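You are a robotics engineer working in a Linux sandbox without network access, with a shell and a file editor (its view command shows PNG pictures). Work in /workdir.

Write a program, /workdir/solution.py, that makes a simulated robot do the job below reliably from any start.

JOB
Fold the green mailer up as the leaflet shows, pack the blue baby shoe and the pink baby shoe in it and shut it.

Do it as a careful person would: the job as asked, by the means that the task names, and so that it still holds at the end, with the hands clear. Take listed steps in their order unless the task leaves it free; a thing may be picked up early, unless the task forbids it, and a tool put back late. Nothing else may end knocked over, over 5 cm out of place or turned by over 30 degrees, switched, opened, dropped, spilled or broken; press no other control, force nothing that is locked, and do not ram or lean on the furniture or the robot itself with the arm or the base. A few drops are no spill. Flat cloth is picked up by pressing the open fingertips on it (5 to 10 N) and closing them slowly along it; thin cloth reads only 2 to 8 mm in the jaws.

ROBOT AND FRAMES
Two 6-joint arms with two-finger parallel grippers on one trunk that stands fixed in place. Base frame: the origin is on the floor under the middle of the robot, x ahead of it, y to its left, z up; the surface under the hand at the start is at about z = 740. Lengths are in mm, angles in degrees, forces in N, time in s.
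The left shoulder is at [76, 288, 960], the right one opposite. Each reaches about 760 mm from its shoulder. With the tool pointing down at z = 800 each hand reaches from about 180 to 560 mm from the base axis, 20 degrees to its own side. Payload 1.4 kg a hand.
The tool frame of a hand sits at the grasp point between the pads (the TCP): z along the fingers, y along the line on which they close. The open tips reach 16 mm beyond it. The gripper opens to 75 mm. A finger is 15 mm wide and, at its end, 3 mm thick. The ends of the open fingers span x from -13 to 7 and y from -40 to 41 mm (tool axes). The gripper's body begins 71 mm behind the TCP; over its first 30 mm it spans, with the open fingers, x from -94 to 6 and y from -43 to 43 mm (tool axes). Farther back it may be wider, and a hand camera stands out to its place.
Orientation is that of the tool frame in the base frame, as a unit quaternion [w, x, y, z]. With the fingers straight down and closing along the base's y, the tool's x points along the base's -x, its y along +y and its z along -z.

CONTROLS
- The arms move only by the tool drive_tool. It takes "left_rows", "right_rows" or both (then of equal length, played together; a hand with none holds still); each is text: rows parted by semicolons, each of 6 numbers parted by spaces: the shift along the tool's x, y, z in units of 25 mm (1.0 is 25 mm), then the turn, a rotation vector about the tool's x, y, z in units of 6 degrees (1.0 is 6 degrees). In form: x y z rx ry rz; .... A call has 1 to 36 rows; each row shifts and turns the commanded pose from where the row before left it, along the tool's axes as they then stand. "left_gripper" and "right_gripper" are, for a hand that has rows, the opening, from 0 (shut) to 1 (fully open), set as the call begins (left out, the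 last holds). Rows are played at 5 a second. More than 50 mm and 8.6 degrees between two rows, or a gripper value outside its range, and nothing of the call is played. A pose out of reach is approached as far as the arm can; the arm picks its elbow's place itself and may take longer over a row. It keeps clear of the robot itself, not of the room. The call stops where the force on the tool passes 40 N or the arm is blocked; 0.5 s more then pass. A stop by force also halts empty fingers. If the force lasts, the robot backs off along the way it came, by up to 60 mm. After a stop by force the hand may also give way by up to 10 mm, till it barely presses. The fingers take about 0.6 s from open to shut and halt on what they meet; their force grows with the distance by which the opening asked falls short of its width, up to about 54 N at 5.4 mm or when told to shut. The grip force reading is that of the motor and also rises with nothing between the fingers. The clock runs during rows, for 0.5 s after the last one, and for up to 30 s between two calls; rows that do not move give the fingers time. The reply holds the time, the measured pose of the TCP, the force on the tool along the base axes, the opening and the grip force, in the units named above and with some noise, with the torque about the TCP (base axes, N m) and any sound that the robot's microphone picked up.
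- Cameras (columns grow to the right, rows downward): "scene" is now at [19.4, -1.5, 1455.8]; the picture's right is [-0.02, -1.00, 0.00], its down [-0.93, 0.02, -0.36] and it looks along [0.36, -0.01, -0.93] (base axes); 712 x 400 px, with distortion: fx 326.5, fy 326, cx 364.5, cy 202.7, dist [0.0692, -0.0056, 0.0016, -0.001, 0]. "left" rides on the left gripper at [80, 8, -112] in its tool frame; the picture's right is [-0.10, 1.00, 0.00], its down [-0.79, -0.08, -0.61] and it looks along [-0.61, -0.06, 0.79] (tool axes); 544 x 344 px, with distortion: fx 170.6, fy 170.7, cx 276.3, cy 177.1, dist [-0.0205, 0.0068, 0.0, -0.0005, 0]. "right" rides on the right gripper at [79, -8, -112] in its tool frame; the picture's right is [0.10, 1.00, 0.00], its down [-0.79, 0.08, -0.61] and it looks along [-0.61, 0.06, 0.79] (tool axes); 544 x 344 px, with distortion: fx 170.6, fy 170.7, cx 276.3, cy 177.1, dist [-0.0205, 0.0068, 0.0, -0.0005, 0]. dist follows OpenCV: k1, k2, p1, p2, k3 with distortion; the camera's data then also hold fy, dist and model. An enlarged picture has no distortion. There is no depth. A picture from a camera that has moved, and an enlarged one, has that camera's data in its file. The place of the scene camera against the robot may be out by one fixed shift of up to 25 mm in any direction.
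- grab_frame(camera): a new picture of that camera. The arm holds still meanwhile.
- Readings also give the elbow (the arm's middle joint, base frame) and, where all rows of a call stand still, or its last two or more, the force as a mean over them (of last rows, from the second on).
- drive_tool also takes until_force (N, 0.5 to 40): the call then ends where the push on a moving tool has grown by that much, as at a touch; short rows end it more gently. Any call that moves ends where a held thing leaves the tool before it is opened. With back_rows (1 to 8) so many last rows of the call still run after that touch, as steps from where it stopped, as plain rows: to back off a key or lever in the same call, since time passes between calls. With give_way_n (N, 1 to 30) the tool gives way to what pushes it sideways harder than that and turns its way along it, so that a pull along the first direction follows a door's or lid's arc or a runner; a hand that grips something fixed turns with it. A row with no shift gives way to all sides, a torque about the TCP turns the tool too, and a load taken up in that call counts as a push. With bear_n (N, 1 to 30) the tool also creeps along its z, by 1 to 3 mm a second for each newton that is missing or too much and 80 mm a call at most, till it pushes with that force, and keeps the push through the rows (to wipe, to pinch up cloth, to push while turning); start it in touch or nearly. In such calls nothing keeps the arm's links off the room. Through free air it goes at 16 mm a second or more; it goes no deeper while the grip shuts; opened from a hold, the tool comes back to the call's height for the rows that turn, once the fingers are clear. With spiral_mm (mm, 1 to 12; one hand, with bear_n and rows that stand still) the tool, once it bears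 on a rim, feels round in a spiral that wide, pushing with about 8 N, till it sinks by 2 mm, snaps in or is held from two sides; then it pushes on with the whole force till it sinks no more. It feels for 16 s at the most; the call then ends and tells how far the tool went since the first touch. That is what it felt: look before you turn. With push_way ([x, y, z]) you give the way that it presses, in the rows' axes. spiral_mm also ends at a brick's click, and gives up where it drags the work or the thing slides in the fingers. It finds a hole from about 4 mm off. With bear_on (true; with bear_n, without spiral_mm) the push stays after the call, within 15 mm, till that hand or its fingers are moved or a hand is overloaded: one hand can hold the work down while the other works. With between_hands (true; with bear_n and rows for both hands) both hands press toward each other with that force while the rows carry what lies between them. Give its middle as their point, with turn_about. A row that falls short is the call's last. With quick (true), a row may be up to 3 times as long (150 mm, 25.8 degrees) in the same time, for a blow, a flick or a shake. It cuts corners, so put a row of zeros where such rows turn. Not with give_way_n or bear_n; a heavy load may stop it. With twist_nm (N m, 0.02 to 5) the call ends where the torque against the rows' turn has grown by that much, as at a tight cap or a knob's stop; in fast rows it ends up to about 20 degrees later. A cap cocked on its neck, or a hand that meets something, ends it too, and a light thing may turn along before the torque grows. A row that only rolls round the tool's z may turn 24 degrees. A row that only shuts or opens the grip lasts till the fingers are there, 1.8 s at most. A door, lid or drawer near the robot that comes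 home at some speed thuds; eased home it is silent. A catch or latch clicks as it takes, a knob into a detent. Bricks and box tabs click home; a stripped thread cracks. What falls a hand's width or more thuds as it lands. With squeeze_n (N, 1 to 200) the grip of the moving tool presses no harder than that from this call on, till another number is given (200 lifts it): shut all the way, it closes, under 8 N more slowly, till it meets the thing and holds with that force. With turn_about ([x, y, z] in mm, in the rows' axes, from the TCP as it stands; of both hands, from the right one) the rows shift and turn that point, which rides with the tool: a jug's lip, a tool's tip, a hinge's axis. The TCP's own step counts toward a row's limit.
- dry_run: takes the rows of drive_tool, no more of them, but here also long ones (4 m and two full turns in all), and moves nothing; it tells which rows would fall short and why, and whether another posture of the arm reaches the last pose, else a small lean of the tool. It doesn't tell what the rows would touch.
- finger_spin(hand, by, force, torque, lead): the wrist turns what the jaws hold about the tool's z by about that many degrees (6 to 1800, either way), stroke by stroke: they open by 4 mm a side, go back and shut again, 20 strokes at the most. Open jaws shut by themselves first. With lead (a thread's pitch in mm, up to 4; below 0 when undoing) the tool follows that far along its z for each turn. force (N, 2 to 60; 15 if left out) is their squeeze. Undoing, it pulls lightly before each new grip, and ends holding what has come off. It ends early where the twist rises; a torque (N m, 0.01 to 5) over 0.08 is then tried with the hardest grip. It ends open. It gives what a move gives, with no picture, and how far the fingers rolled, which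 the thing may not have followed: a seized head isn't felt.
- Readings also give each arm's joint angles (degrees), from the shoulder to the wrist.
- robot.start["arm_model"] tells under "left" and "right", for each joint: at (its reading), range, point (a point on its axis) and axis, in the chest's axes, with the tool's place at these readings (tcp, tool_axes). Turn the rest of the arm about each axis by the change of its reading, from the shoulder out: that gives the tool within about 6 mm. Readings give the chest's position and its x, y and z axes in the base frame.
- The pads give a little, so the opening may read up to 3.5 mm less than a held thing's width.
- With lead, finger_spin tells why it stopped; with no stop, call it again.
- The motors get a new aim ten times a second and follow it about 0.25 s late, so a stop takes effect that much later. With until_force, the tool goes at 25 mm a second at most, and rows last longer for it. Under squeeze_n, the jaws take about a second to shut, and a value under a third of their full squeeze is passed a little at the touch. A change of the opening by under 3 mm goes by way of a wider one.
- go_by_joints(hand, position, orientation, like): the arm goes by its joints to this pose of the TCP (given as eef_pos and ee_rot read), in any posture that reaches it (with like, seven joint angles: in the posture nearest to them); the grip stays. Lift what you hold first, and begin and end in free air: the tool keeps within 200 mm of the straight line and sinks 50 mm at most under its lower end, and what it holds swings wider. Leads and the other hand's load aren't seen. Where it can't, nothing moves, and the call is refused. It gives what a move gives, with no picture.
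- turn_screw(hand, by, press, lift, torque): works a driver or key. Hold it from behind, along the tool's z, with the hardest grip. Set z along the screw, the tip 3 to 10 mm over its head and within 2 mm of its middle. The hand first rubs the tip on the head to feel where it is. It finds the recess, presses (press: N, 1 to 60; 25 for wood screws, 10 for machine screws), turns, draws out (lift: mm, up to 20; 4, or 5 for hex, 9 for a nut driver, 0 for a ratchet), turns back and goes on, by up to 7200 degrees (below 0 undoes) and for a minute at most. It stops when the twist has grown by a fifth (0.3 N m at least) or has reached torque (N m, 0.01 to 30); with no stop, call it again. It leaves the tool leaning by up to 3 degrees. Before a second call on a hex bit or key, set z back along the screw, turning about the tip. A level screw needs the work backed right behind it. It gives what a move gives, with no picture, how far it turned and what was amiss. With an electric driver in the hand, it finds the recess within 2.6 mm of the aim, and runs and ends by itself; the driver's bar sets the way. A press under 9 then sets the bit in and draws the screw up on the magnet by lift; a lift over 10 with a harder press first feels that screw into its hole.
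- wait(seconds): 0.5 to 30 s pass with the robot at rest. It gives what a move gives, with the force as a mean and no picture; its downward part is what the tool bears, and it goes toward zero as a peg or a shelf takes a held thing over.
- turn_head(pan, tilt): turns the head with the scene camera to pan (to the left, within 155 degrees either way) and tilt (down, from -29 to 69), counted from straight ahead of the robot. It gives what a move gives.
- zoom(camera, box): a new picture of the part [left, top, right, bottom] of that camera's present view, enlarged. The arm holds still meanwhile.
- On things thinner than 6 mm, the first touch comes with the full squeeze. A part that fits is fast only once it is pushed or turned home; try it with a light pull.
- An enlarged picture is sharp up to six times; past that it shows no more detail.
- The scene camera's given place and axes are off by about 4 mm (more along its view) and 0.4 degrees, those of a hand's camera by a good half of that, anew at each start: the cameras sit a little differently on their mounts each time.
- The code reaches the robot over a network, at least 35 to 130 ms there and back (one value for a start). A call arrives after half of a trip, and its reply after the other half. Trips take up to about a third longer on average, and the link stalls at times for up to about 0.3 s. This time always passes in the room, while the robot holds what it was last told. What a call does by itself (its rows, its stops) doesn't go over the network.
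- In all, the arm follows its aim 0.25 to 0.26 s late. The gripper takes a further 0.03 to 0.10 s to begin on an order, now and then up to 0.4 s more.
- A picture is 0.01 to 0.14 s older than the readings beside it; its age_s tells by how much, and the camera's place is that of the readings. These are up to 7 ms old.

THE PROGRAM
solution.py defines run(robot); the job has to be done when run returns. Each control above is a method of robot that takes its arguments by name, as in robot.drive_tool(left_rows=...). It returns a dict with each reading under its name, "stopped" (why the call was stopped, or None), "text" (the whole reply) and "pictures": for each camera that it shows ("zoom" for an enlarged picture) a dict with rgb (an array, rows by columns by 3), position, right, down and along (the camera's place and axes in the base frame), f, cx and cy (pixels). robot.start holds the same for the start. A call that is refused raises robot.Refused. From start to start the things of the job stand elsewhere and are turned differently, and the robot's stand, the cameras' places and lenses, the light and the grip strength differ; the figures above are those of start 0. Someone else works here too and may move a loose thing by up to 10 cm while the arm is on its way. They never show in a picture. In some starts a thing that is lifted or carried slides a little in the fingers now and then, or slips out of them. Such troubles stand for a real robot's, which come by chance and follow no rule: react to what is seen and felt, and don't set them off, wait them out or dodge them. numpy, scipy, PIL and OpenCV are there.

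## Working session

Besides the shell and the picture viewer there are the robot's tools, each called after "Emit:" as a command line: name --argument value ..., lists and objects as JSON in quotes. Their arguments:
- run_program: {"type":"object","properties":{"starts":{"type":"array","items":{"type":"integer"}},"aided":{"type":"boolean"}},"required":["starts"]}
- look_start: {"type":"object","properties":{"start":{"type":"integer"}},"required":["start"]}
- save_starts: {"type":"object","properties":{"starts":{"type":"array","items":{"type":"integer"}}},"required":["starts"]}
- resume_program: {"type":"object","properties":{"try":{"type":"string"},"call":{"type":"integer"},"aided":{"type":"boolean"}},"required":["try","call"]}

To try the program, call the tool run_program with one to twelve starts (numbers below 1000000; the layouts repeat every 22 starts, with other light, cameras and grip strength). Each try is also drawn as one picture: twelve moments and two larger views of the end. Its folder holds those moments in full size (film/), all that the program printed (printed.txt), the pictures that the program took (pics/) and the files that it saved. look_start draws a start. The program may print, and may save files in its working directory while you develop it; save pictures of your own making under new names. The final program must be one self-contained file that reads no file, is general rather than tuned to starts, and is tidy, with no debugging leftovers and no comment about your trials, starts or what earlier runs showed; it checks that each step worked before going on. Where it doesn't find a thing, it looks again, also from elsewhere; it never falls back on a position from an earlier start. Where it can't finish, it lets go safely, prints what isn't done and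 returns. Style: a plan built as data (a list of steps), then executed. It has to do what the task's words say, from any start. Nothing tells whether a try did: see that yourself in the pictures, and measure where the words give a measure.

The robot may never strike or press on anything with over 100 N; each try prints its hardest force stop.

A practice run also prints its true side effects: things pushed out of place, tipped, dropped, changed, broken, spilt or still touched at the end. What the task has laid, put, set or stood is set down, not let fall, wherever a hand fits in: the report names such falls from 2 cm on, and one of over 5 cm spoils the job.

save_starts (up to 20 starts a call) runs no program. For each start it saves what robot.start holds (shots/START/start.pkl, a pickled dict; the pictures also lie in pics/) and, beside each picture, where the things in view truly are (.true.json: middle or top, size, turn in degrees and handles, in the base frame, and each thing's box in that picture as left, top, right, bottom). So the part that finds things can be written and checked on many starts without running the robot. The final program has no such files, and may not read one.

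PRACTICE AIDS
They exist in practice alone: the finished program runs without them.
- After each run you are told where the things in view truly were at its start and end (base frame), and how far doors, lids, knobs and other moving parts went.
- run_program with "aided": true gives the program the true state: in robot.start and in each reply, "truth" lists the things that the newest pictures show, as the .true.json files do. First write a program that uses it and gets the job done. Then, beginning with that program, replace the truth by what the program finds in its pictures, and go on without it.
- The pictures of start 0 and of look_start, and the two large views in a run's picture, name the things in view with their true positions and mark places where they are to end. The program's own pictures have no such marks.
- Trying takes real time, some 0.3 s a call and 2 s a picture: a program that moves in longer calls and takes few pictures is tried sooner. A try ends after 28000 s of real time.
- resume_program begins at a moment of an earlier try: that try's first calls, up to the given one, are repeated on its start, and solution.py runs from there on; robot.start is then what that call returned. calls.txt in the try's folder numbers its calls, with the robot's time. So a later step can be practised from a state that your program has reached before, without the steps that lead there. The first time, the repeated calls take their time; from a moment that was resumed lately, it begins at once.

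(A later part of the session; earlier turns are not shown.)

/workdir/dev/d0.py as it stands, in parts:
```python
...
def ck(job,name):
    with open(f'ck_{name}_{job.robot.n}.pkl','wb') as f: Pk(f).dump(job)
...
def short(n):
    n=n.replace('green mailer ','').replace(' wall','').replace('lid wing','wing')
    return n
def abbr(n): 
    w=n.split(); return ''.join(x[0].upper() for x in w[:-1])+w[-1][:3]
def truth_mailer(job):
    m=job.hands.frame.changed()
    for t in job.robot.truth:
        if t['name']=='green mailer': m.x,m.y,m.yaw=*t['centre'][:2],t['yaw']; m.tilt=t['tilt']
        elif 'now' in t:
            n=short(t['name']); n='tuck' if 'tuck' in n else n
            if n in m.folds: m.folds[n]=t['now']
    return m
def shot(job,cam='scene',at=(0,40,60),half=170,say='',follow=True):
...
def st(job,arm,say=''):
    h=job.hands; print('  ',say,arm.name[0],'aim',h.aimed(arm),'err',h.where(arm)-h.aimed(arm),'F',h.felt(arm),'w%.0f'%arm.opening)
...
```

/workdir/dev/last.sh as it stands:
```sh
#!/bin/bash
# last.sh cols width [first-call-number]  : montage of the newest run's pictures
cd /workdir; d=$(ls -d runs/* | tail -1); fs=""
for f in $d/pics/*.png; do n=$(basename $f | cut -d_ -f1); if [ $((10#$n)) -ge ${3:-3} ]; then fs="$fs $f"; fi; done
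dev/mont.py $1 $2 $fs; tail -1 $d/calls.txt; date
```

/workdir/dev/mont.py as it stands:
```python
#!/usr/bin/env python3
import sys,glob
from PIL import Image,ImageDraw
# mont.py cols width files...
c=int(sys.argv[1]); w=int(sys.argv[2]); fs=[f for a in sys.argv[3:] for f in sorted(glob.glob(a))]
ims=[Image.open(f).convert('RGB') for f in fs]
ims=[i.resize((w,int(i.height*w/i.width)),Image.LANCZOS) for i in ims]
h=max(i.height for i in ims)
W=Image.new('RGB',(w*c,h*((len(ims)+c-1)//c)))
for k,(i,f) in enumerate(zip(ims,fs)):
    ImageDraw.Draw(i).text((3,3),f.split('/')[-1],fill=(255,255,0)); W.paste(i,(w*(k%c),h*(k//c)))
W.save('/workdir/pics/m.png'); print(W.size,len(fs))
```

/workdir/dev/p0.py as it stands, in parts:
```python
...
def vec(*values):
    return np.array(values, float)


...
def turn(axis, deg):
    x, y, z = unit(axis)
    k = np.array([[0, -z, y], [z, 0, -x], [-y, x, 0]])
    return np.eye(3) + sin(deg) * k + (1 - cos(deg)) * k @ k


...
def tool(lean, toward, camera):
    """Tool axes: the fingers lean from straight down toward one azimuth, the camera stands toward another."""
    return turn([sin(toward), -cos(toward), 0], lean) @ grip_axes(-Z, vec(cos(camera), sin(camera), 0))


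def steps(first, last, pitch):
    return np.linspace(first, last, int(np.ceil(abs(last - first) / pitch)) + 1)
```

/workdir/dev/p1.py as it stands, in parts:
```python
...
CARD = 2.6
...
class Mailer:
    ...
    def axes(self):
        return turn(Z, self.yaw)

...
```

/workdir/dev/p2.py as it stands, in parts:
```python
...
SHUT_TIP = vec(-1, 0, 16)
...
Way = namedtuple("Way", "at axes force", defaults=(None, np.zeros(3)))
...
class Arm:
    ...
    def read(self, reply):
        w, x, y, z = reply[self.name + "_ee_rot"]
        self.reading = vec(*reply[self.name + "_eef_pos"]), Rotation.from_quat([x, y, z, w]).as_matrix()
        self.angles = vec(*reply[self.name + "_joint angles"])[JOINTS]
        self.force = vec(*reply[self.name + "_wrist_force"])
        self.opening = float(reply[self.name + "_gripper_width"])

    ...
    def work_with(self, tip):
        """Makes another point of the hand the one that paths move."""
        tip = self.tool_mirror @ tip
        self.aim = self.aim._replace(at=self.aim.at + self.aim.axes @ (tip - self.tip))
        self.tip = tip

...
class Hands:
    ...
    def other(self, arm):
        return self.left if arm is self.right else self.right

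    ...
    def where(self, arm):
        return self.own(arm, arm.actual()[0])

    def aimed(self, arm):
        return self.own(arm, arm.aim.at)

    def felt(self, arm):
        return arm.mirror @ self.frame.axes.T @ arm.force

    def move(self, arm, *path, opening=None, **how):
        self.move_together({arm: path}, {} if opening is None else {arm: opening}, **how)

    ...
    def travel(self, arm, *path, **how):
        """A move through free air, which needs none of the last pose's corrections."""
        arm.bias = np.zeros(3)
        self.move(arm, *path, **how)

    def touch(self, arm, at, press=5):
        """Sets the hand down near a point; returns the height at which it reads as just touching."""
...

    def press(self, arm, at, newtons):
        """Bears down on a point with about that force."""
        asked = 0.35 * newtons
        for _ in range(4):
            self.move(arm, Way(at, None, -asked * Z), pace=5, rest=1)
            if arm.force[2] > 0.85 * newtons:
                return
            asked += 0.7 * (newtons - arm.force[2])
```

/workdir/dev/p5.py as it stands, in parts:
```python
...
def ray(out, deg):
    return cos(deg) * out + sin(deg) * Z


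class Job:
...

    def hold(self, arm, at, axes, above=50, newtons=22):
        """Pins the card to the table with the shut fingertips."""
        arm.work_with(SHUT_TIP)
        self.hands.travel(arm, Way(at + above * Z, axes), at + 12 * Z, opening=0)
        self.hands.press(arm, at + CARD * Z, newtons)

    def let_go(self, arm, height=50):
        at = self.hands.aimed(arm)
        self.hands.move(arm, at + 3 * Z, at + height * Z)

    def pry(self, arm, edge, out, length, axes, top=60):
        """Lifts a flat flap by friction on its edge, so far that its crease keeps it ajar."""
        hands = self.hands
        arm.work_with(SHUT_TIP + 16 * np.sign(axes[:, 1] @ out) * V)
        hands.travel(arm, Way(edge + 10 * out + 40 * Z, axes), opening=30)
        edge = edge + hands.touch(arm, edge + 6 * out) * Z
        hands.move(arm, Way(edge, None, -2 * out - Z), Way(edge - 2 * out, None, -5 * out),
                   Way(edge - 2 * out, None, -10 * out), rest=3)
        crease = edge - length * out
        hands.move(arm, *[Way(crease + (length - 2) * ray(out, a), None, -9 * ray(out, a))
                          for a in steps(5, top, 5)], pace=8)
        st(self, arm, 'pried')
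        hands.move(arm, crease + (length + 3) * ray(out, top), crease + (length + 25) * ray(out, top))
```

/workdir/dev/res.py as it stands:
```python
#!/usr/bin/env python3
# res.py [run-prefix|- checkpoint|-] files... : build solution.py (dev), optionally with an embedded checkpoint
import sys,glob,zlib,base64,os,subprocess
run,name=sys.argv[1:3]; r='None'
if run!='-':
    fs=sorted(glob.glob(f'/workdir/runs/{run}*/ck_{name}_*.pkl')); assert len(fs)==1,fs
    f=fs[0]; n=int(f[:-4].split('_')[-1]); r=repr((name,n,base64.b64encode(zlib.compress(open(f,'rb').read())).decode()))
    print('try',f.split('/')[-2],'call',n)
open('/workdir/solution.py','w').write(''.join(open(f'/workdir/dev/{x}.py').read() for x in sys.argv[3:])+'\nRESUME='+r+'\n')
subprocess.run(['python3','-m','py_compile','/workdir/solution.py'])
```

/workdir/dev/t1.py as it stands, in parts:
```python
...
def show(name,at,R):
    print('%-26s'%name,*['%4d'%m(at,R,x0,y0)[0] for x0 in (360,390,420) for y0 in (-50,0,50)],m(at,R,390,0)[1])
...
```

View /workdir/runs/024_start12/film.png

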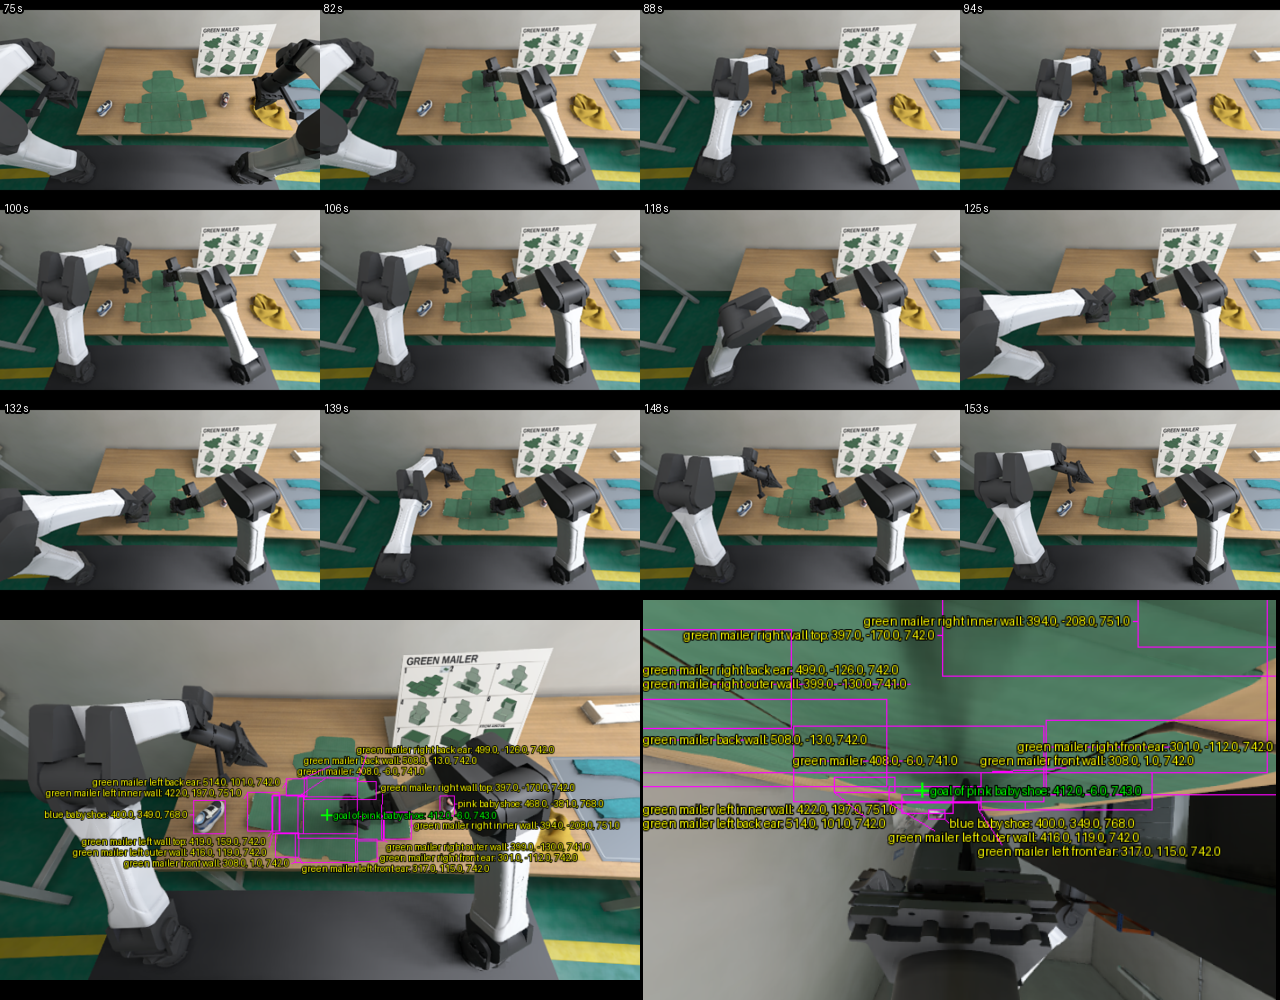

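```bash
cd /workdir/dev; cat > e.py <<'EOF'
def pry2(job, arm, edge, out, length, axes, top=60):
        hands = job.hands; o=hands.other(arm)
        def look(s):
            job.robot.zoom(camera=arm.name,box=[195,95,355,196]); m=truth_mailer(job)
            print(s,'is',hands.where(arm)-e0,'F',hands.felt(arm),'hold',hands.where(o),hands.felt(o),m.x,m.y,m.yaw,[(abbr(short(t['name'])),t['now']) for t in job.robot.truth if abs(t.get('now',0))>.5 and 'inner' not in t['name']])
        e0=edge
        arm.work_with(SHUT_TIP + 16 * np.sign(axes[:, 1] @ out) * V)
        hands.travel(arm, Way(edge + 10 * out + 40 * Z, axes), opening=30)
        edge = edge + hands.touch(arm, edge + 6 * out) * Z; look('touch %.1f'%edge[2])
        hands.move(arm, Way(edge, None, -2 * out - Z), Way(edge - 2 * out, None, -5 * out),rest=1); look('5N')
        hands.move(arm, Way(edge - 2 * out, None, -10 * out), rest=3); look('10N')
        crease = edge - length * out
        for a,b in ((5,10),(15,60)):
            hands.move(arm, *[Way(crease + (length - 2) * ray(out, x), None, -9 * ray(out, x)) for x in steps(a, b, 5)], pace=8); look(b)
        hands.move(arm, crease + (length + 3) * ray(out, top), crease + (length + 25) * ray(out, top))
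def experiment(job,at):
    h=job.hands; L,R=h.both
    if at=='innerleft':
        job.hold(R,vec(0,185,0),tool(38,125,-80),above=90)
        T=tool(25,127,-90)
        h.travel(L,Way(vec(170,190,90),T))
        pry2(job,L,vec(139.5,203,0),U,62.5,T)
        h.move(L,vec(170,150,110)); job.let_go(R,60); shot(job,half=300)
        job.hold(R,vec(45,20,0),tool(35,180,-90),above=70)
        T=tool(15,90,0)
        h.travel(L,Way(vec(120,-140,90),T))
        pry2(job,L,vec(45,-136,0),-V,72.3,T)
        h.move(L,vec(170,-100,120)); shot(job,half=300); job.let_go(R,40)
        ck(job,'pried')
EOF
./res.py 022 innerleft p0 p1 p2 p3 p5 d0 e
```

```text
try 022_start12 call 38
```

Emit:
resume_program --try "022_start12" --call 38 --aided true

```text
start 12: the program ran to its end; ended at 131 s after 43 calls; force stops 0; side effects: none; picture: runs/025_start12/film.png
truly, at the start (base frame, mm): green mailer middle [386.0, -37.0, 741.0], turned -80.0 degrees; blue baby shoe middle [400.0, 349.0, 768.0], turned -22.0 degrees; green mailer inside top [390.0, -37.0, 743.0], turned -80.0 degrees; pink baby shoe middle [468.0, -381.0, 768.0], turned -26.0 degrees; green mailer right front ear middle [309.0, -167.0, 741.0], turned to -0.0 degrees (shut 90.0, open 0.0); green mailer left wall top middle [356.0, 125.0, 741.0], turned to 0.0 degrees (shut 90.0, open 0.0); green mailer left inner wall middle [349.0, 163.0, 741.0], turned to 0.0 degrees (shut 90.0, open 0.0); green mailer left outer wall middle [363.0, 86.0, 741.0], turned to -0.0 degrees (shut 90.0, open 0.0); green mailer left front ear middle [268.0, 57.0, 741.0], turned to -0.0 degrees (shut 90.0, open 0.0); green mailer front wall middle [288.0, -55.0, 741.0], turned to 0.0 degrees (shut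 90.0, open 0.0); green mailer right outer wall middle [409.0, -160.0, 741.0], turned to 0.0 degrees (shut 90.0, open 0.0); green mailer right wall top middle [416.0, -199.0, 741.0], turned to 0.0 degrees (shut 90.0, open 0.0); green mailer right inner wall middle [423.0, -238.0, 741.0], turned to 0.0 degrees (shut 90.0, open 0.0); green mailer left back ear middle [463.0, 93.0, 741.0], turned to 0.0 degrees (shut 90.0, open 0.0); green mailer right back ear middle [504.0, -131.0, 741.0], turned to 0.0 degrees (shut 90.0, open 0.0); green mailer back wall middle [485.0, -19.0, 741.0], turned to -0.0 degrees (shut 90.0, open 0.0)
truly, at the end (base frame, mm): green mailer middle [399.0, -5.0, 741.0], turned -90.0 degrees; blue baby shoe middle [400.0, 349.0, 768.0], turned -22.0 degrees; green mailer inside top [403.0, -5.0, 743.0], turned -90.0 degrees; pink baby shoe middle [468.0, -381.0, 768.0], turned -26.0 degrees; green mailer right outer wall middle [399.0, -130.0, 742.0], turned to 0.0 degrees (shut 90.0, open 0.0); green mailer right back ear middle [498.0, -119.0, 742.0], turned to 0.2 degrees (shut 90.0, open 0.0); green mailer back wall middle [499.0, -5.0, 742.0], turned to 0.0 degrees (shut 90.0, open 0.0); green mailer right wall top middle [399.0, -170.0, 742.0], turned to 0.1 degrees (shut 90.0, open 0.0); green mailer right front ear middle [300.0, -119.0, 742.0], turned to 0.0 degrees (shut 90.0, open 0.0); green mailer front wall middle [298.0, -6.0, 742.0], turned to 0.0 degrees (shut 90.0, open 0.0); green mailer left front ear middle [299.0, 108.0, 742.0], turned to 0.0 degrees (shut 90.0, open 0.0); green mailer right inner wall middle [399.0, -208.0, 751.0], turned to 15.2 degrees (shut 90.0, open 0.0); green mailer left inner wall middle [398.0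, 198.0, 751.0], turned to 13.7 degrees (shut 90.0, open 0.0); green mailer left wall top middle [398.0, 160.0, 742.0], turned to 0.1 degrees (shut 90.0, open 0.0); green mailer left outer wall middle [398.0, 120.0, 742.0], turned to 0.4 degrees (shut 90.0, open 0.0); green mailer right lid wing middle [599.0, -109.0, 742.0], turned to 0.2 degrees (shut 90.0, open 0.0)
truly, parts that move: green mailer right front ear turns from 90 (shut) to 0 (open) degrees: -0 at the start, -0 to -0 on the way, 0 at the end; green mailer left wall top turns from 90 (shut) to 0 (open) degrees: 0 at the start, 0 to 0.2 on the way, 0.1 at the end; green mailer left inner wall turns from 90 (shut) to 0 (open) degrees: 0 at the start, 0 to 13.7 on the way, 13.7 at the end; green mailer left outer wall turns from 90 (shut) to 0 (open) degrees: -0 at the start, -0 to 0.4 on the way, 0.4 at the end; green mailer left front ear turns from 90 (shut) to 0 (open) degrees: -0 at the start, -0 to -0 on the way, 0 at the end; green mailer front wall turns from 90 (shut) to 0 (open) degrees: 0 at the start, 0 to 0.6 on the way, 0 at the end; green mailer right outer wall turns from 90 (shut) to 0 (open) degrees: 0 at the start, 0 to 0 on the way, 0 at the end; green mailer right wall top turns from 90 (shut) to 0 (open) degrees: 0 at the start, 0 to 0.1 on the way, 0.1 at the end
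touch -2.1 is [ 4.6 -1.  -2.8] F [ 2.6 -4.7  7.1] hold [ -1.9 179.6   2.4] [ 4.5 -6.8 20. ] 389.0 -9.0 -86.0 []
5N is [-0.4 -1.6 -1.4] F [ 8.4 -2.7  5.6] hold [ -1.8 179.5   2.7] [ 3.2 -6.4 21. ] 389.0 -9.0 -86.0 []
10N is [-3.7 -2.4 -0.6] F [12.8 -0.8  4.7] hold [ -1.8 179.5   2.6] [ 4.3 -6.7 21. ] 389.0 -9.0 -86.0 []
10 is [-3.2 -1.8  1.3] F [11.4 -0.7 -1.6] hold [ -1.8 179.5   2.6] [ 5.4 -8.8 22.1] 389.0 -9.0 -86.0 [('Lwin', 1.3)]
60 is [-15.6  -2.9  37.2] F [11.7 -3.9  4.5] hold [ -1.8 179.6   2.6] [ 5.5 -7.8 21. ] 389.0 -9.0 -86.0 [('Lwin', 37.7)]
 [59]  392,-8,-86  Linn=14 Lwin=17 
touch -0.4 is [ 0.  -6.  -1.3] F [-0.9 -0.8  8.5] hold [47.8 14.6 -0.9] [ 3.   1.3 18.9] 392.0 -8.0 -86.0 []
5N is [2.7 1.1 0.5] F [ 2.1 -6.5  0.3] hold [47.8 15.5 -1.1] [ 1.7  0.8 18.9] 393.0 -7.0 -87.0 [('fro', 0.6)]
10N is [ 1.6 30.1  7.8] F [ 0.6 -1.1 -0.4] hold [46.8 17.7 -1. ] [ 3.4  0.3 17.1] 399.0 -5.0 -90.0 []
10 is [-1.7 31.3 16. ] F [ 0.2 -1.2 -1.8] hold [46.8 17.7 -1. ] [ 2.8  0.4 18.7] 399.0 -5.0 -90.0 []
60 is [-0.8 45.9 54. ] F [ 0.3 -0.1 -2.1] hold [46.8 17.7 -1. ] [ 3.1  0.2 18.9] 399.0 -5.0 -90.0 []
 [80]  399,-5,-90  Linn=14 Rinn=15
```

```bash
cd /workdir; cat runs/025*/printed.txt | head -5; dev/last.sh 5 380 39
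```

```text
touch -2.1 is [ 4.6 -1.  -2.8] F [ 2.6 -4.7  7.1] hold [ -1.9 179.6   2.4] [ 4.5 -6.8 20. ] 389.0 -9.0 -86.0 []
5N is [-0.4 -1.6 -1.4] F [ 8.4 -2.7  5.6] hold [ -1.8 179.5   2.7] [ 3.2 -6.4 21. ] 389.0 -9.0 -86.0 []
10N is [-3.7 -2.4 -0.6] F [12.8 -0.8  4.7] hold [ -1.8 179.5   2.6] [ 4.3 -6.7 21. ] 389.0 -9.0 -86.0 []
10 is [-3.2 -1.8  1.3] F [11.4 -0.7 -1.6] hold [ -1.8 179.5   2.6] [ 5.4 -8.8 22.1] 389.0 -9.0 -86.0 [('Lwin', 1.3)]
60 is [-15.6  -2.9  37.2] F [11.7 -3.9  4.5] hold [ -1.8 179.6   2.6] [ 5.5 -7.8 21. ] 389.0 -9.0 -86.0 [('Lwin', 37.7)]
(1900, 723) 13
81 131.1 s drive_tool
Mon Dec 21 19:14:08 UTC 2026
```

```bash
cd /workdir/dev; python3 - <<'EOF'
s=open('p5.py').read()
a=s.index("        hands.move(arm, Way(edge, None, -2 * out - Z)"); b=s.index("        crease = edge - length")
s=s[:a]+'''        for push in (4, 7, 10):
            down = np.clip(4 if push == 4 else down + 5 - arm.force[2], 2, 10)
            hands.move(arm, Way(edge - 2 * out, None, -push * out - down * Z), pace=3, rest=2)
            st(self, arm, push)
'''+s[b:]
s=s.replace('''        hands.move(arm, *[Way(crease + (length - 2) * ray(out, a), None, -9 * ray(out, a))
                          for a in steps(5, top, 5)], pace=8)''','''        hands.move(arm, *[Way(crease + (length - 2) * ray(out, a), None, -10 * ray(out, a))
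                          for a in [0, 3, 6, 9, 12, *steps(15, top, 5)]], pace=8)''')
open('p5.py','w').write(s)
EOF
cat > e.py <<'EOF'
def experiment(job,at):
    h=job.hands; L,R=h.both
    if at=='innerleft':
        job.hold(R,vec(0,185,0),tool(38,125,-80),above=90)
        T=tool(25,127,-90)
        h.travel(L,Way(vec(170,190,90),T))
        job.pry(L,vec(139.5,203,0),U,62.5,T)
        h.move(L,vec(170,150,110)); job.let_go(R,60); shot(job,half=300)
        job.hold(R,vec(45,0,0),tool(35,180,-90),above=70)
        T=tool(15,90,0)
        h.travel(L,Way(vec(120,-140,90),T))
        job.pry(L,vec(35,-136,0),-V,72.3,T)
        h.move(L,vec(170,-100,120)); job.let_go(R,40); shot(job,half=300)
        ck(job,'pried')
    job.hold(R,vec(50,-40,0),tool(45,180,0),above=30); st(job,R,'hold')
    T=tool(45,160,-110); L.work_with(SHUT_TIP)
    h.travel(L,Way(vec(170,150,120),T),vec(155,203,25),opening=0)
    f=h.touch(L,vec(152,203,3)); print('floor',f)
    h.move(L,vec(152,203,f+3),vec(120,203,f+3),pace=8,rest=1); st(job,L)
    arc=lambda a:vec(122,63.7,0)+139*ray(V,a)
    for a,b in ((4,40),(40,90),(90,118)):
        h.move(L,*[arc(x) for x in steps(a,b,6)],pace=15,rest=1); st(job,L); shot(job,half=250,follow=False)
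    h.move(L,*[arc(x) for x in steps(118,80,6)],arc(80)+50*U,pace=15); shot(job,half=250); ck(job,'back')
EOF
./res.py 022 innerleft p0 p1 p2 p3 p5 d0 e
```

```text
try 022_start12 call 38
```

Emit:
resume_program --try "022_start12" --call 38 --aided true

```text
start 12: the program ran to its end; ended at 161 s after 49 calls; force stops 0; side effects: shoe mailer is still touched; picture: runs/026_start12/film.png
truly, at the start (base frame, mm): green mailer middle [386.0, -37.0, 741.0], turned -80.0 degrees; blue baby shoe middle [400.0, 349.0, 768.0], turned -22.0 degrees; green mailer inside top [390.0, -37.0, 743.0], turned -80.0 degrees; pink baby shoe middle [468.0, -381.0, 768.0], turned -26.0 degrees; green mailer right front ear middle [309.0, -167.0, 741.0], turned to -0.0 degrees (shut 90.0, open 0.0); green mailer left wall top middle [356.0, 125.0, 741.0], turned to 0.0 degrees (shut 90.0, open 0.0); green mailer left inner wall middle [349.0, 163.0, 741.0], turned to 0.0 degrees (shut 90.0, open 0.0); green mailer left outer wall middle [363.0, 86.0, 741.0], turned to -0.0 degrees (shut 90.0, open 0.0); green mailer left front ear middle [268.0, 57.0, 741.0], turned to -0.0 degrees (shut 90.0, open 0.0); green mailer front wall middle [288.0, -55.0, 741.0], turned to 0.0 degrees (shut 90.0, open 0.0); green mailer right outer wall middle [409.0, -160.0, 741.0], turned to 0.0 degrees (shut 90.0, open 0.0); green mailer right wall top middle [416.0, -199.0, 741.0], turned to 0.0 degrees (shut 90.0, open 0.0); green mailer right inner wall middle [423.0, -238.0, 741.0], turned to 0.0 degrees (shut 90.0, open 0.0); green mailer left back ear middle [463.0, 93.0, 741.0], turned to 0.0 degrees (shut 90.0, open 0.0); green mailer right back ear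 middle [504.0, -131.0, 741.0], turned to 0.0 degrees (shut 90.0, open 0.0); green mailer back wall middle [485.0, -19.0, 741.0], turned to -0.0 degrees (shut 90.0, open 0.0)
truly, at the end (base frame, mm): green mailer middle [402.0, -8.0, 741.0], turned -93.0 degrees; blue baby shoe middle [400.0, 349.0, 768.0], turned -22.0 degrees; green mailer inside top [406.0, -8.0, 743.0], turned -93.0 degrees; pink baby shoe middle [468.0, -381.0, 768.0], turned -26.0 degrees; green mailer right outer wall middle [396.0, -133.0, 741.0], turned to 0.0 degrees (shut 90.0, open 0.0); green mailer right front ear middle [297.0, -117.0, 742.0], turned to 0.0 degrees (shut 90.0, open 0.0); green mailer front wall middle [302.0, -3.0, 742.0], turned to 0.1 degrees (shut 90.0, open 0.0); green mailer right wall top middle [394.0, -173.0, 742.0], turned to 0.1 degrees (shut 90.0, open 0.0); green mailer right back ear middle [495.0, -127.0, 742.0], turned to 0.2 degrees (shut 90.0, open 0.0); green mailer right inner wall middle [392.0, -211.0, 751.0], turned to 15.1 degrees (shut 90.0, open 0.0); green mailer back wall middle [502.0, -13.0, 742.0], turned to 0.0 degrees (shut 90.0, open 0.0); green mailer left inner wall middle [411.0, 195.0, 750.0], turned to 13.6 degrees (shut 90.0, open 0.0); green mailer left back ear middle [506.0, 101.0, 742.0], turned to 0.2 degrees (shut 90.0, open 0.0); green mailer left wall top middle [409.0, 157.0, 742.0], turned to 0.0 degrees (shut 90.0, open 0.0); green mailer left outer wall middle [408.0, 117.0, 742.0], turned to 0.0 degrees (shut 90.0, open 0.0); green mailer left front ear middle [308.0, 110.0, 742.0], turned to 0.0 degrees (shut 90.0, open 0.0)
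truly, parts that move: green mailer right front ear turns from 90 (shut) to 0 (open) degrees: -0 at the start, -0 to -0 on the way, 0 at the end; green mailer left wall top turns from 90 (shut) to 0 (open) degrees: 0 at the start, 0 to 0.2 on the way, 0 at the end; green mailer left inner wall turns from 90 (shut) to 0 (open) degrees: 0 at the start, 0 to 13.7 on the way, 13.6 at the end; green mailer left outer wall turns from 90 (shut) to 0 (open) degrees: -0 at the start, -0 to 0.2 on the way, 0 at the end; green mailer left front ear turns from 90 (shut) to 0 (open) degrees: -0 at the start, -0 to -0 on the way, 0 at the end; green mailer front wall turns from 90 (shut) to 0 (open) degrees: 0 at the start, 0 to 0.1 on the way, 0.1 at the end; green mailer right outer wall turns from 90 (shut) to 0 (open) degrees: 0 at the start, 0 to 0.1 on the way, 0 at the end; green mailer right wall top turns from 90 (shut) to 0 (open) degrees: 0 at the start, 0 to 0.1 on the way, 0.1 at the end
   4 l aim [137.5 203.   -1.9] err [ 3.5 -2.5 -1.2] F [ 7.   0.8 12.6] w30
   7 l aim [137.5 203.   -1.9] err [ 1.2 -2.5  0.3] F [9.6 3.6 6.9] w31
   10 l aim [137.5 203.   -1.9] err [-0.9 -3.1  0.3] F [14.3 -2.8  6. ] w31
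   pried l aim [107.2 203.   50.5] err [-16.  -10.3 -13.9] F [ 1.  -5.2  1.1] w30
 [54]  392,-8,-86  Linn=14 
   4 l aim [  35.  -134.    -0.4] err [ 2.4 -6.  -0.7] F [ 0.1 -8.5 11.1] w31
   7 l aim [  35.  -134.    -0.4] err [ 3.9 -1.3 -0. ] F [-0.9 -7.8  4.1] w31
   10 l aim [  35.  -134.    -0.4] err [8.2 4.3 0.5] F [-0.6 -6.8  1.9] w31
   pried l aim [ 35.  -98.9  60.5] err [ 1.9 10.5 -9. ] F [-0.9 -0.8 -1.6] w30
 [70]  400,-6,-90  Linn=14 Rinn=15 
   hold r aim [ 50.  -40.    2.6] err [ 4.7 -3.9  1.5] F [10.9 -3.5 25.5] w0
floor -4.548671552839954
    l aim [120.  203.   -1.5] err [-2.3 -0.4  0.9] F [0.7 4.8 0.3] w0
    l aim [122.  170.2  89.3] err [-1.2 -3.4 -3.9] F [ 1.   5.6 -0.6] w0
 [81]  402,-8,-93  Rinn=15 
    l aim [122.   63.7 139. ] err [-1.9 -2.9 -2.7] F [1.2 3.5 0.1] w0
 [83]  402,-8,-93  Linn=14 Rinn=15 
    l aim [122.   -1.6 122.7] err [ 0.1 -1.6 -1.3] F [ 0.3  2.9 -1.5] w0
 [85]  402,-8,-93  Linn=14 Rinn=15 
 [87]  402,-8,-93  Linn=14 Rinn=15
```

```bash
cd /workdir/dev; python3 - <<'EOF'
s=open('p5.py').read()
a=s.index("    def hold(")
s=s[:a]+'''    def hold(self, arm, at, axes, above=50, newtons=24, brace=(0, 0, 0)):
        """Pins the card to the table with the shut fingertips, leaning against a push that is to come."""
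        arm.work_with(SHUT_TIP)
        self.hands.travel(arm, Way(at + above * Z, axes), at + 12 * Z, opening=0)
        self.hands.press(arm, at + CARD * Z, newtons, vec(*brace))

    def let_go(self, arm, height=50):
        at = self.hands.aimed(arm)
        self.hands.move(arm, at + 3 * Z, at + height * Z)

    def pry(self, arm, edge, out, length, axes, top=60):
        """Lifts a flat flap by friction on its edge, so far that its crease keeps it ajar."""
        hands = self.hands
        arm.work_with(SHUT_TIP + 31 * np.sign(axes[:, 1] @ out) * V)
        hands.travel(arm, Way(edge + 10 * out + 40 * Z, axes), opening=60)
        edge = edge + hands.touch(arm, edge + 6 * out) * Z
        down = 2
        for push in (4, 7):
            hands.move(arm, Way(edge - 2 * out, None, -push * out - down * Z), pace=3, rest=2)
            down = np.clip(down + 4 - arm.force[2], 1, 10)
            st(self, arm, push)
        crease = edge - length * out
        hands.move(arm, *[Way(crease + (length - 2) * ray(out, a), None, -min(10, 7 + a / 8) * ray(out, a))
                          for a in steps(0, top, 5)], pace=8)
        st(self, arm, 'pried')
        hands.move(arm, crease + (length + 3) * ray(out, top), crease + (length + 25) * ray(out, top))
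'''
open('p5.py','w').write(s)
s=open('p2.py').read()
a=s.index("    def press(")
s=s[:a]+'''    def press(self, arm, at, newtons, brace):
        """Bears down on a point with about that force, and sideways with the force `brace`."""
        asked = 0.35 * newtons
        for k in range(4):
            self.move(arm, Way(at, None, min(k, 1) * brace - asked * Z), pace=5, rest=1)
            if k and arm.force[2] > 0.85 * newtons:
                return
            asked += 0.7 * (newtons - arm.force[2])
'''
open('p2.py','w').write(s)
EOF
cat > e.py <<'EOF'
def experiment(job,at):
    h=job.hands; L,R=h.both
    if at=='innerleft':
        job.hold(R,vec(0,185,0),tool(38,125,-80),above=90,brace=(-4,0,0))
        T=turn(V,7)@turn(Z,-8)@tool(22,90,-90); print(T)
        h.travel(L,Way(vec(170,190,90),T))
        job.pry(L,vec(139.5,203,0),U,62.5,T)
        h.move(L,vec(170,150,110)); job.let_go(R,60); shot(job,half=300)
        job.hold(R,vec(-25,40,0),tool(35,180,0),above=70,brace=(0,-4,0)); st(job,R)
        T=tool(7,90,0)
        h.travel(L,Way(vec(120,-140,90),T))
        job.pry(L,vec(25,-136,0),-V,72.3,T)
        h.move(L,vec(170,-100,120)); job.let_go(R,40); shot(job,half=300)
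        ck(job,'pried')
EOF
./res.py 022 innerleft p0 p1 p2 p3 p5 d0 e; python3 -c "
exec(open('t1.py').read().split('if __name__')[0])
for yaw in (-8,0,8):
  T=turn(V,7)@turn(Z,yaw)@tool(22,90,-90); print(np.round(T*100).T); show('w',vec(139.5-31,203,0),T)
"
```

```text
try 022_start12 call 38
[[-148.  -88.    2.  -88.    2. -118.]
 [ 173.  118.  175.   88.  178.  118.]]
[[  60. -300.  919.]
 [  78. -291.  960.]
 [ 110. -275. 1222.]
 [ 335. -163. 1238.]
 [ 371. -146. 1164.]
 [ 336. -163. 1129.]] [ 292. -162.  997.] [[ 233. -137.   77.]
 [ 215. -127.   36.]
 [ 183. -110. -226.]
 [ -44.    1. -240.]
 [ -80.   17. -166.]
 [ -44.    0. -131.]]
[[-17. -92. -36.]
 [-98.  14.  12.]
 [ -6.  37. -93.]]
w                            61   57   51   54   49   34   38   17  -99 [19. 67. 52. 39. 94. 28.]
[[ -5. -93. -37.]
 [-99.  -0.  12.]
 [-11.  37. -92.]]
w                            62   59   54   55   51   38   40   25  -99 [19. 66. 54. 36. 91. 20.]
[[  8. -92. -39.]
 [-98. -14.  12.]
 [-16.  37. -91.]]
w                            62   59   54   55   52   40   41   28  -99 [18. 66. 56. 35. 88. 12.]
```

Emit:
resume_program --try "022_start12" --call 38 --aided true

```text
start 12: the program ran to its end; ended at 123 s after 27 calls; force stops 0; side effects: shoe mailer is still touched; shoe mailer front is still touched; picture: runs/027_start12/film.png
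truly, at the start (base frame, mm): green mailer middle [386.0, -37.0, 741.0], turned -80.0 degrees; blue baby shoe middle [400.0, 349.0, 768.0], turned -22.0 degrees; green mailer inside top [390.0, -37.0, 743.0], turned -80.0 degrees; pink baby shoe middle [468.0, -381.0, 768.0], turned -26.0 degrees; green mailer right front ear middle [309.0, -167.0, 741.0], turned to -0.0 degrees (shut 90.0, open 0.0); green mailer left wall top middle [356.0, 125.0, 741.0], turned to 0.0 degrees (shut 90.0, open 0.0); green mailer left inner wall middle [349.0, 163.0, 741.0], turned to 0.0 degrees (shut 90.0, open 0.0); green mailer left outer wall middle [363.0, 86.0, 741.0], turned to -0.0 degrees (shut 90.0, open 0.0); green mailer left front ear middle [268.0, 57.0, 741.0], turned to -0.0 degrees (shut 90.0, open 0.0); green mailer front wall middle [288.0, -55.0, 741.0], turned to 0.0 degrees (shut 90.0, open 0.0); green mailer right outer wall middle [409.0, -160.0, 741.0], turned to 0.0 degrees (shut 90.0, open 0.0); green mailer right wall top middle [416.0, -199.0, 741.0], turned to 0.0 degrees (shut 90.0, open 0.0); green mailer right inner wall middle [423.0, -238.0, 741.0], turned to 0.0 degrees (shut 90.0, open 0.0); green mailer left back ear middle [463.0, 93.0, 741.0], turned to 0.0 degrees (shut 90.0, open 0.0); green mailer right back ear middle [504.0, -131.0, 741.0], turned to 0.0 degrees (shut 90.0, open 0.0); green mailer back wall middle [485.0, -19.0, 741.0], turned to -0.0 degrees (shut 90.0, open 0.0)
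truly, at the end (base frame, mm): green mailer middle [396.0, -1.0, 741.0], turned -87.0 degrees; blue baby shoe middle [400.0, 349.0, 768.0], turned -22.0 degrees; green mailer inside top [400.0, -1.0, 743.0], turned -87.0 degrees; pink baby shoe middle [468.0, -381.0, 768.0], turned -26.0 degrees; green mailer front wall middle [297.0, -7.0, 751.0], turned to 15.4 degrees (shut 90.0, open 0.0); green mailer back wall middle [497.0, 5.0, 741.0], turned to 0.0 degrees (shut 90.0, open 0.0); green mailer left front ear middle [292.0, 107.0, 751.0], turned to 0.0 degrees (shut 90.0, open 0.0); green mailer left back ear middle [488.0, 118.0, 742.0], turned to 0.2 degrees (shut 90.0, open 0.0); green mailer left outer wall middle [389.0, 124.0, 742.0], turned to 0.0 degrees (shut 90.0, open 0.0); green mailer right back ear middle [502.0, -109.0, 742.0], turned to 0.2 degrees (shut 90.0, open 0.0); green mailer right outer wall middle [404.0, -126.0, 742.0], turned to 0.2 degrees (shut 90.0, open 0.0); green mailer right front ear middle [305.0, -121.0, 751.0], turned to 0.0 degrees (shut 90.0, open 0.0); green mailer left wall top middle [386.0, 163.0, 742.0], turned to 0.2 degrees (shut 90.0, open 0.0); green mailer lid middle [595.0, 11.0, 742.0], turned to -0.0 degrees (shut 90.0, open 0.0); green mailer right wall top middle [406.0, -166.0, 742.0], turned to 0.1 degrees (shut 90.0, open 0.0); green mailer left lid wing middle [589.0, 115.0, 742.0], turned to 0.1 degrees (shut 90.0, open 0.0)
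truly, parts that move: green mailer right front ear turns from 90 (shut) to 0 (open) degrees: -0 at the start, -0 to -0 on the way, 0 at the end; green mailer left wall top turns from 90 (shut) to 0 (open) degrees: 0 at the start, 0 to 0.2 on the way, 0.2 at the end; green mailer left inner wall turns from 90 (shut) to 0 (open) degrees: 0 at the start, 0 to 13.7 on the way, 13.7 at the end; green mailer left outer wall turns from 90 (shut) to 0 (open) degrees: -0 at the start, -0 to -0 on the way, 0 at the end; green mailer left front ear turns from 90 (shut) to 0 (open) degrees: -0 at the start, -0 to -0 on the way, 0 at the end; green mailer front wall turns from 90 (shut) to 0 (open) degrees: 0 at the start, 0 to 15.4 on the way, 15.4 at the end; green mailer right outer wall turns from 90 (shut) to 0 (open) degrees: 0 at the start, 0 to 0.2 on the way, 0.2 at the end; green mailer right wall top turns from 90 (shut) to 0 (open) degrees: 0 at the start, 0 to 0.1 on the way, 0.1 at the end
[[-0.2 -1.  -0.1]
 [-0.9  0.1  0.4]
 [-0.4  0.1 -0.9]]
   4 l aim [137.5 203.    0.4] err [-0.4 -1.8  0.1] F [ 5.8 -4.5  5.6] w60
   7 l aim [137.5 203.    0.4] err [-7.2 -1.6  1.1] F [3.7 5.3 5.6] w60
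   pried l aim [107.2 203.   52.8] err [-20.3  -9.9 -15.4] F [ 3.8 -5.  -0.3] w60
 [53]  393,-4,-86  Linn=14 
    r aim [-25.   40.    2.6] err [ 1.8 -7.3 -0.6] F [ 7.4  0.7 26. ] w0
   4 l aim [  25.  -134.    -0.9] err [ 2.8 -2.8 -0.5] F [-0.6 -5.8  0.6] w60
   7 l aim [  25.  -134.    -0.9] err [ 3.2 -1.9 -0.9] F [-0.2 -8.1  6.2] w60
FAILED a move was cut short (left hand out of reach, approached as far as the arm can: row 7 (row 7: the arm would meet the other arm; short by 4.0 mm and 0.0 degrees)) ['pry:591', 'move:322', 'move_together:330', 'follow:354']
    l aim [  31.5 -129.3   19.4] err [0. 0. 0.] F [-0.3 -7.5 -3.8] w60
    r aim [-25.   40.    2.6] err [-0.9 -4.2 -0. ] F [ 6.6  1.4 23.4] w0
 [65]  396,-1,-87  fro=15
```

```bash
cd /workdir; dev/last.sh 1 1000 60
```

```text
(1000, 1116) 2
65 123.2 s zoom
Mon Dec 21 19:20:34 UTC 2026
```

View /workdir/pics/m.png

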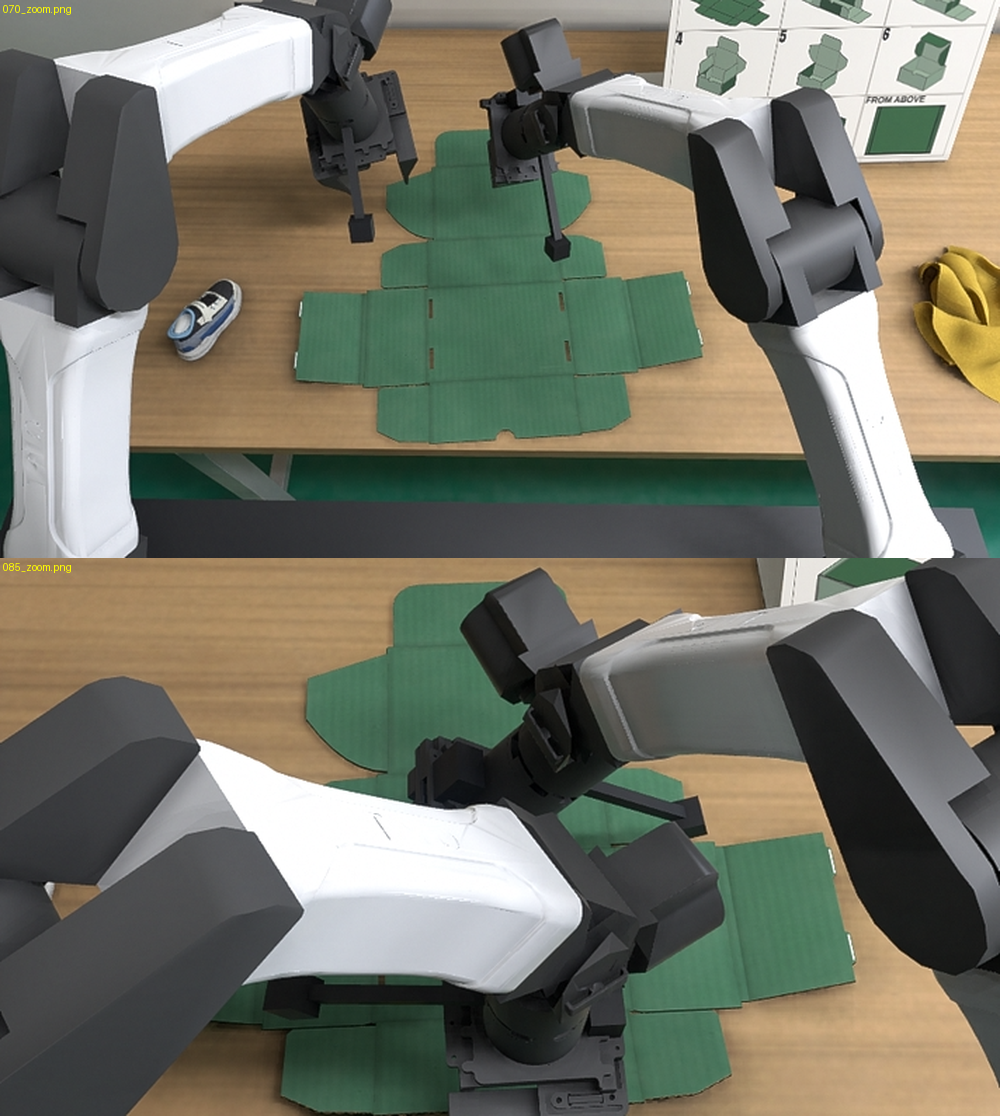

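```bash
cd /workdir/dev; python3 - <<'EOF'
s=open('p5.py').read()
s=s.replace("Way(edge + 10 * out + 40 * Z, axes)","Way(edge + 12 * out + 40 * Z, axes)").replace("edge + 6 * out) * Z","edge + 10 * out) * Z")
open('p5.py','w').write(s)
EOF
cat > e.py <<'EOF'
def experiment(job,at):
    h=job.hands; L,R=h.both
    if at=='innerleft':
        job.hold(R,vec(0,185,0),tool(38,125,-80),above=90,brace=(-2,0,0)); shot(job,half=300)
        T=turn(V,7)@turn(Z,-8)@tool(22,90,-90)
        h.travel(L,Way(vec(170,190,90),T))
        job.pry(L,vec(139.5,203,0),U,62.5,T)
        h.move(L,vec(170,150,110)); job.let_go(R,60); shot(job,half=300); ck(job,'wing')
        job.hold(R,vec(-45,50,0),tool(45,190,-60),above=70,brace=(0,-4,0)); st(job,R); shot(job,half=300)
        T=tool(7,90,0)
        h.travel(L,Way(vec(120,-140,90),T))
        job.pry(L,vec(60,-136,0),-V,72.3,T)
        h.move(L,vec(170,-100,120)); job.let_go(R,40); shot(job,half=300)
        ck(job,'pried')
    job.hold(R,vec(50,-40,0),tool(40,180,0),above=40); st(job,R,'hold'); shot(job,half=300)
    T=tool(45,160,-110); L.work_with(SHUT_TIP)
    h.travel(L,Way(vec(170,150,120),T),vec(155,203,25),opening=0)
    f=h.touch(L,vec(152,203,3)); print('floor',f)
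    h.move(L,vec(152,203,f+3),vec(120,203,f+3),pace=8,rest=1); st(job,L)
    arc=lambda a:vec(122,63.7,0)+139*ray(V,a)
    for a,b in ((4,40),(40,90),(90,118)):
        h.move(L,*[arc(x) for x in steps(a,b,6)],pace=15,rest=1); st(job,L); shot(job,half=250,follow=False)
    h.move(L,*[arc(x) for x in steps(118,80,6)],arc(80)+50*U,pace=15); shot(job,half=250); ck(job,'back')
EOF
./res.py 022 innerleft p0 p1 p2 p3 p5 d0 e
```

```text
try 022_start12 call 38
```

Emit:
resume_program --try "022_start12" --call 38 --aided true

```text
start 12: the program ran to its end; ended at 159 s after 50 calls; force stops 0; side effects: shoe mailer is still touched; picture: runs/028_start12/film.png
truly, at the start (base frame, mm): green mailer middle [386.0, -37.0, 741.0], turned -80.0 degrees; blue baby shoe middle [400.0, 349.0, 768.0], turned -22.0 degrees; green mailer inside top [390.0, -37.0, 743.0], turned -80.0 degrees; pink baby shoe middle [468.0, -381.0, 768.0], turned -26.0 degrees; green mailer right front ear middle [309.0, -167.0, 741.0], turned to -0.0 degrees (shut 90.0, open 0.0); green mailer left wall top middle [356.0, 125.0, 741.0], turned to 0.0 degrees (shut 90.0, open 0.0); green mailer left inner wall middle [349.0, 163.0, 741.0], turned to 0.0 degrees (shut 90.0, open 0.0); green mailer left outer wall middle [363.0, 86.0, 741.0], turned to -0.0 degrees (shut 90.0, open 0.0); green mailer left front ear middle [268.0, 57.0, 741.0], turned to -0.0 degrees (shut 90.0, open 0.0); green mailer front wall middle [288.0, -55.0, 741.0], turned to 0.0 degrees (shut 90.0, open 0.0); green mailer right outer wall middle [409.0, -160.0, 741.0], turned to 0.0 degrees (shut 90.0, open 0.0); green mailer right wall top middle [416.0, -199.0, 741.0], turned to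 0.0 degrees (shut 90.0, open 0.0); green mailer right inner wall middle [423.0, -238.0, 741.0], turned to 0.0 degrees (shut 90.0, open 0.0); green mailer left back ear middle [463.0, 93.0, 741.0], turned to 0.0 degrees (shut 90.0, open 0.0); green mailer right back ear middle [504.0, -131.0, 741.0], turned to 0.0 degrees (shut 90.0, open 0.0); green mailer back wall middle [485.0, -19.0, 741.0], turned to -0.0 degrees (shut 90.0, open 0.0)
truly, at the end (base frame, mm): green mailer middle [394.0, -5.0, 741.0], turned -87.0 degrees; blue baby shoe middle [400.0, 349.0, 768.0], turned -22.0 degrees; green mailer inside top [398.0, -5.0, 743.0], turned -87.0 degrees; pink baby shoe middle [468.0, -381.0, 768.0], turned -26.0 degrees; green mailer right front ear middle [301.0, -123.0, 749.0], turned to 0.0 degrees (shut 90.0, open 0.0); green mailer right outer wall middle [400.0, -130.0, 742.0], turned to 0.0 degrees (shut 90.0, open 0.0); green mailer front wall middle [295.0, -10.0, 750.0], turned to 13.0 degrees (shut 90.0, open 0.0); green mailer right wall top middle [402.0, -169.0, 742.0], turned to 0.1 degrees (shut 90.0, open 0.0); green mailer right inner wall middle [404.0, -207.0, 751.0], turned to 15.2 degrees (shut 90.0, open 0.0); green mailer right back ear middle [499.0, -114.0, 742.0], turned to 0.2 degrees (shut 90.0, open 0.0); green mailer back wall middle [495.0, 0.0, 742.0], turned to 0.3 degrees (shut 90.0, open 0.0); green mailer left back ear middle [487.0, 114.0, 742.0], turned to 0.1 degrees (shut 90.0, open 0.0); green mailer left inner wall middle [384.0, 198.0, 750.0], turned to 13.7 degrees (shut 90.0, open 0.0); green mailer left wall top middle [386.0, 160.0, 742.0], turned to 0.2 degrees (shut 90.0, open 0.0); green mailer left outer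 wall middle [388.0, 120.0, 742.0], turned to 0.1 degrees (shut 90.0, open 0.0); green mailer left front ear middle [290.0, 104.0, 749.0], turned to 0.0 degrees (shut 90.0, open 0.0)
truly, parts that move: green mailer right front ear turns from 90 (shut) to 0 (open) degrees: -0 at the start, -0 to -0 on the way, 0 at the end; green mailer left wall top turns from 90 (shut) to 0 (open) degrees: 0 at the start, 0 to 0.2 on the way, 0.2 at the end; green mailer left inner wall turns from 90 (shut) to 0 (open) degrees: 0 at the start, 0 to 13.7 on the way, 13.7 at the end; green mailer left outer wall turns from 90 (shut) to 0 (open) degrees: -0 at the start, -0 to 0.1 on the way, 0.1 at the end; green mailer left front ear turns from 90 (shut) to 0 (open) degrees: -0 at the start, -0 to -0 on the way, 0 at the end; green mailer front wall turns from 90 (shut) to 0 (open) degrees: 0 at the start, 0 to 13 on the way, 13 at the end; green mailer right outer wall turns from 90 (shut) to 0 (open) degrees: 0 at the start, 0 to 0 on the way, 0 at the end; green mailer right wall top turns from 90 (shut) to 0 (open) degrees: 0 at the start, 0 to 0.1 on the way, 0.1 at the end
 [42]  392,-7,-86  Rinn=15 
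   4 l aim [137.5 203.   -1.7] err [ 7.2 -3.  -1.1] F [ 8.5 -5.4  7.5] w61
   7 l aim [137.5 203.   -1.7] err [ 2.3 -2.8 -0. ] F [7.3 4.8 8.7] w61
   pried l aim [107.2 203.   50.7] err [ 16.6  -4.  -11.8] F [11.2 -2.2  6.4] w61
 [54]  392,-7,-86  Linn=14 Lwin=19 
    r aim [-45.   50.    2.6] err [-1.4 -7.6 -3.6] F [ 3.4  3.4 22.2] w0
 [58]  392,-7,-86  Linn=14 Lwin=19 
   4 l aim [  60.  -134.    -1.2] err [ 2.5 -3.4 -0.5] F [ 2.1 -5.1  4.3] w60
   7 l aim [  60.  -134.    -1.2] err [ 2.7 -2.1  0.2] F [ 0.6 -6.8  1.1] w60
   pried l aim [ 60.  -98.9  59.7] err [-0.  11.8 -6.3] F [ 1.3 -1.9  0.6] w60
 [70]  392,-6,-86  fro=13 Linn=14 Lwin=19 
   hold r aim [ 50.  -40.    2.6] err [ 1.3 -7.   1.3] F [ 7.8 -3.5 22.6] w0
 [74]  392,-6,-86  fro=13 Linn=14 Rinn=15 
floor -4.54375132388328
    l aim [120.  203.   -1.5] err [ 2.1  0.5 -0.5] F [ 1.1 -0.1  0.1] w0
    l aim [122.  170.2  89.3] err [-0.6  4.4 -5. ] F [ 0.4  4.2 -1.4] w0
 [82]  394,-5,-87  fro=13 Lwin=20 Rinn=15 
    l aim [122.   63.7 139. ] err [-0.7 -0.5 -3.6] F [ 1.8  3.6 -1. ] w0
 [84]  394,-5,-87  fro=13 Linn=14 Rinn=15 
    l aim [122.   -1.6 122.7] err [-1.7 -0.2 -1.5] F [ 0.4  3.7 -0.3] w0
 [86]  394,-5,-87  fro=13 Linn=14 Rinn=15 
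 [88]  394,-5,-87  fro=13 Linn=14 Rinn=15
```

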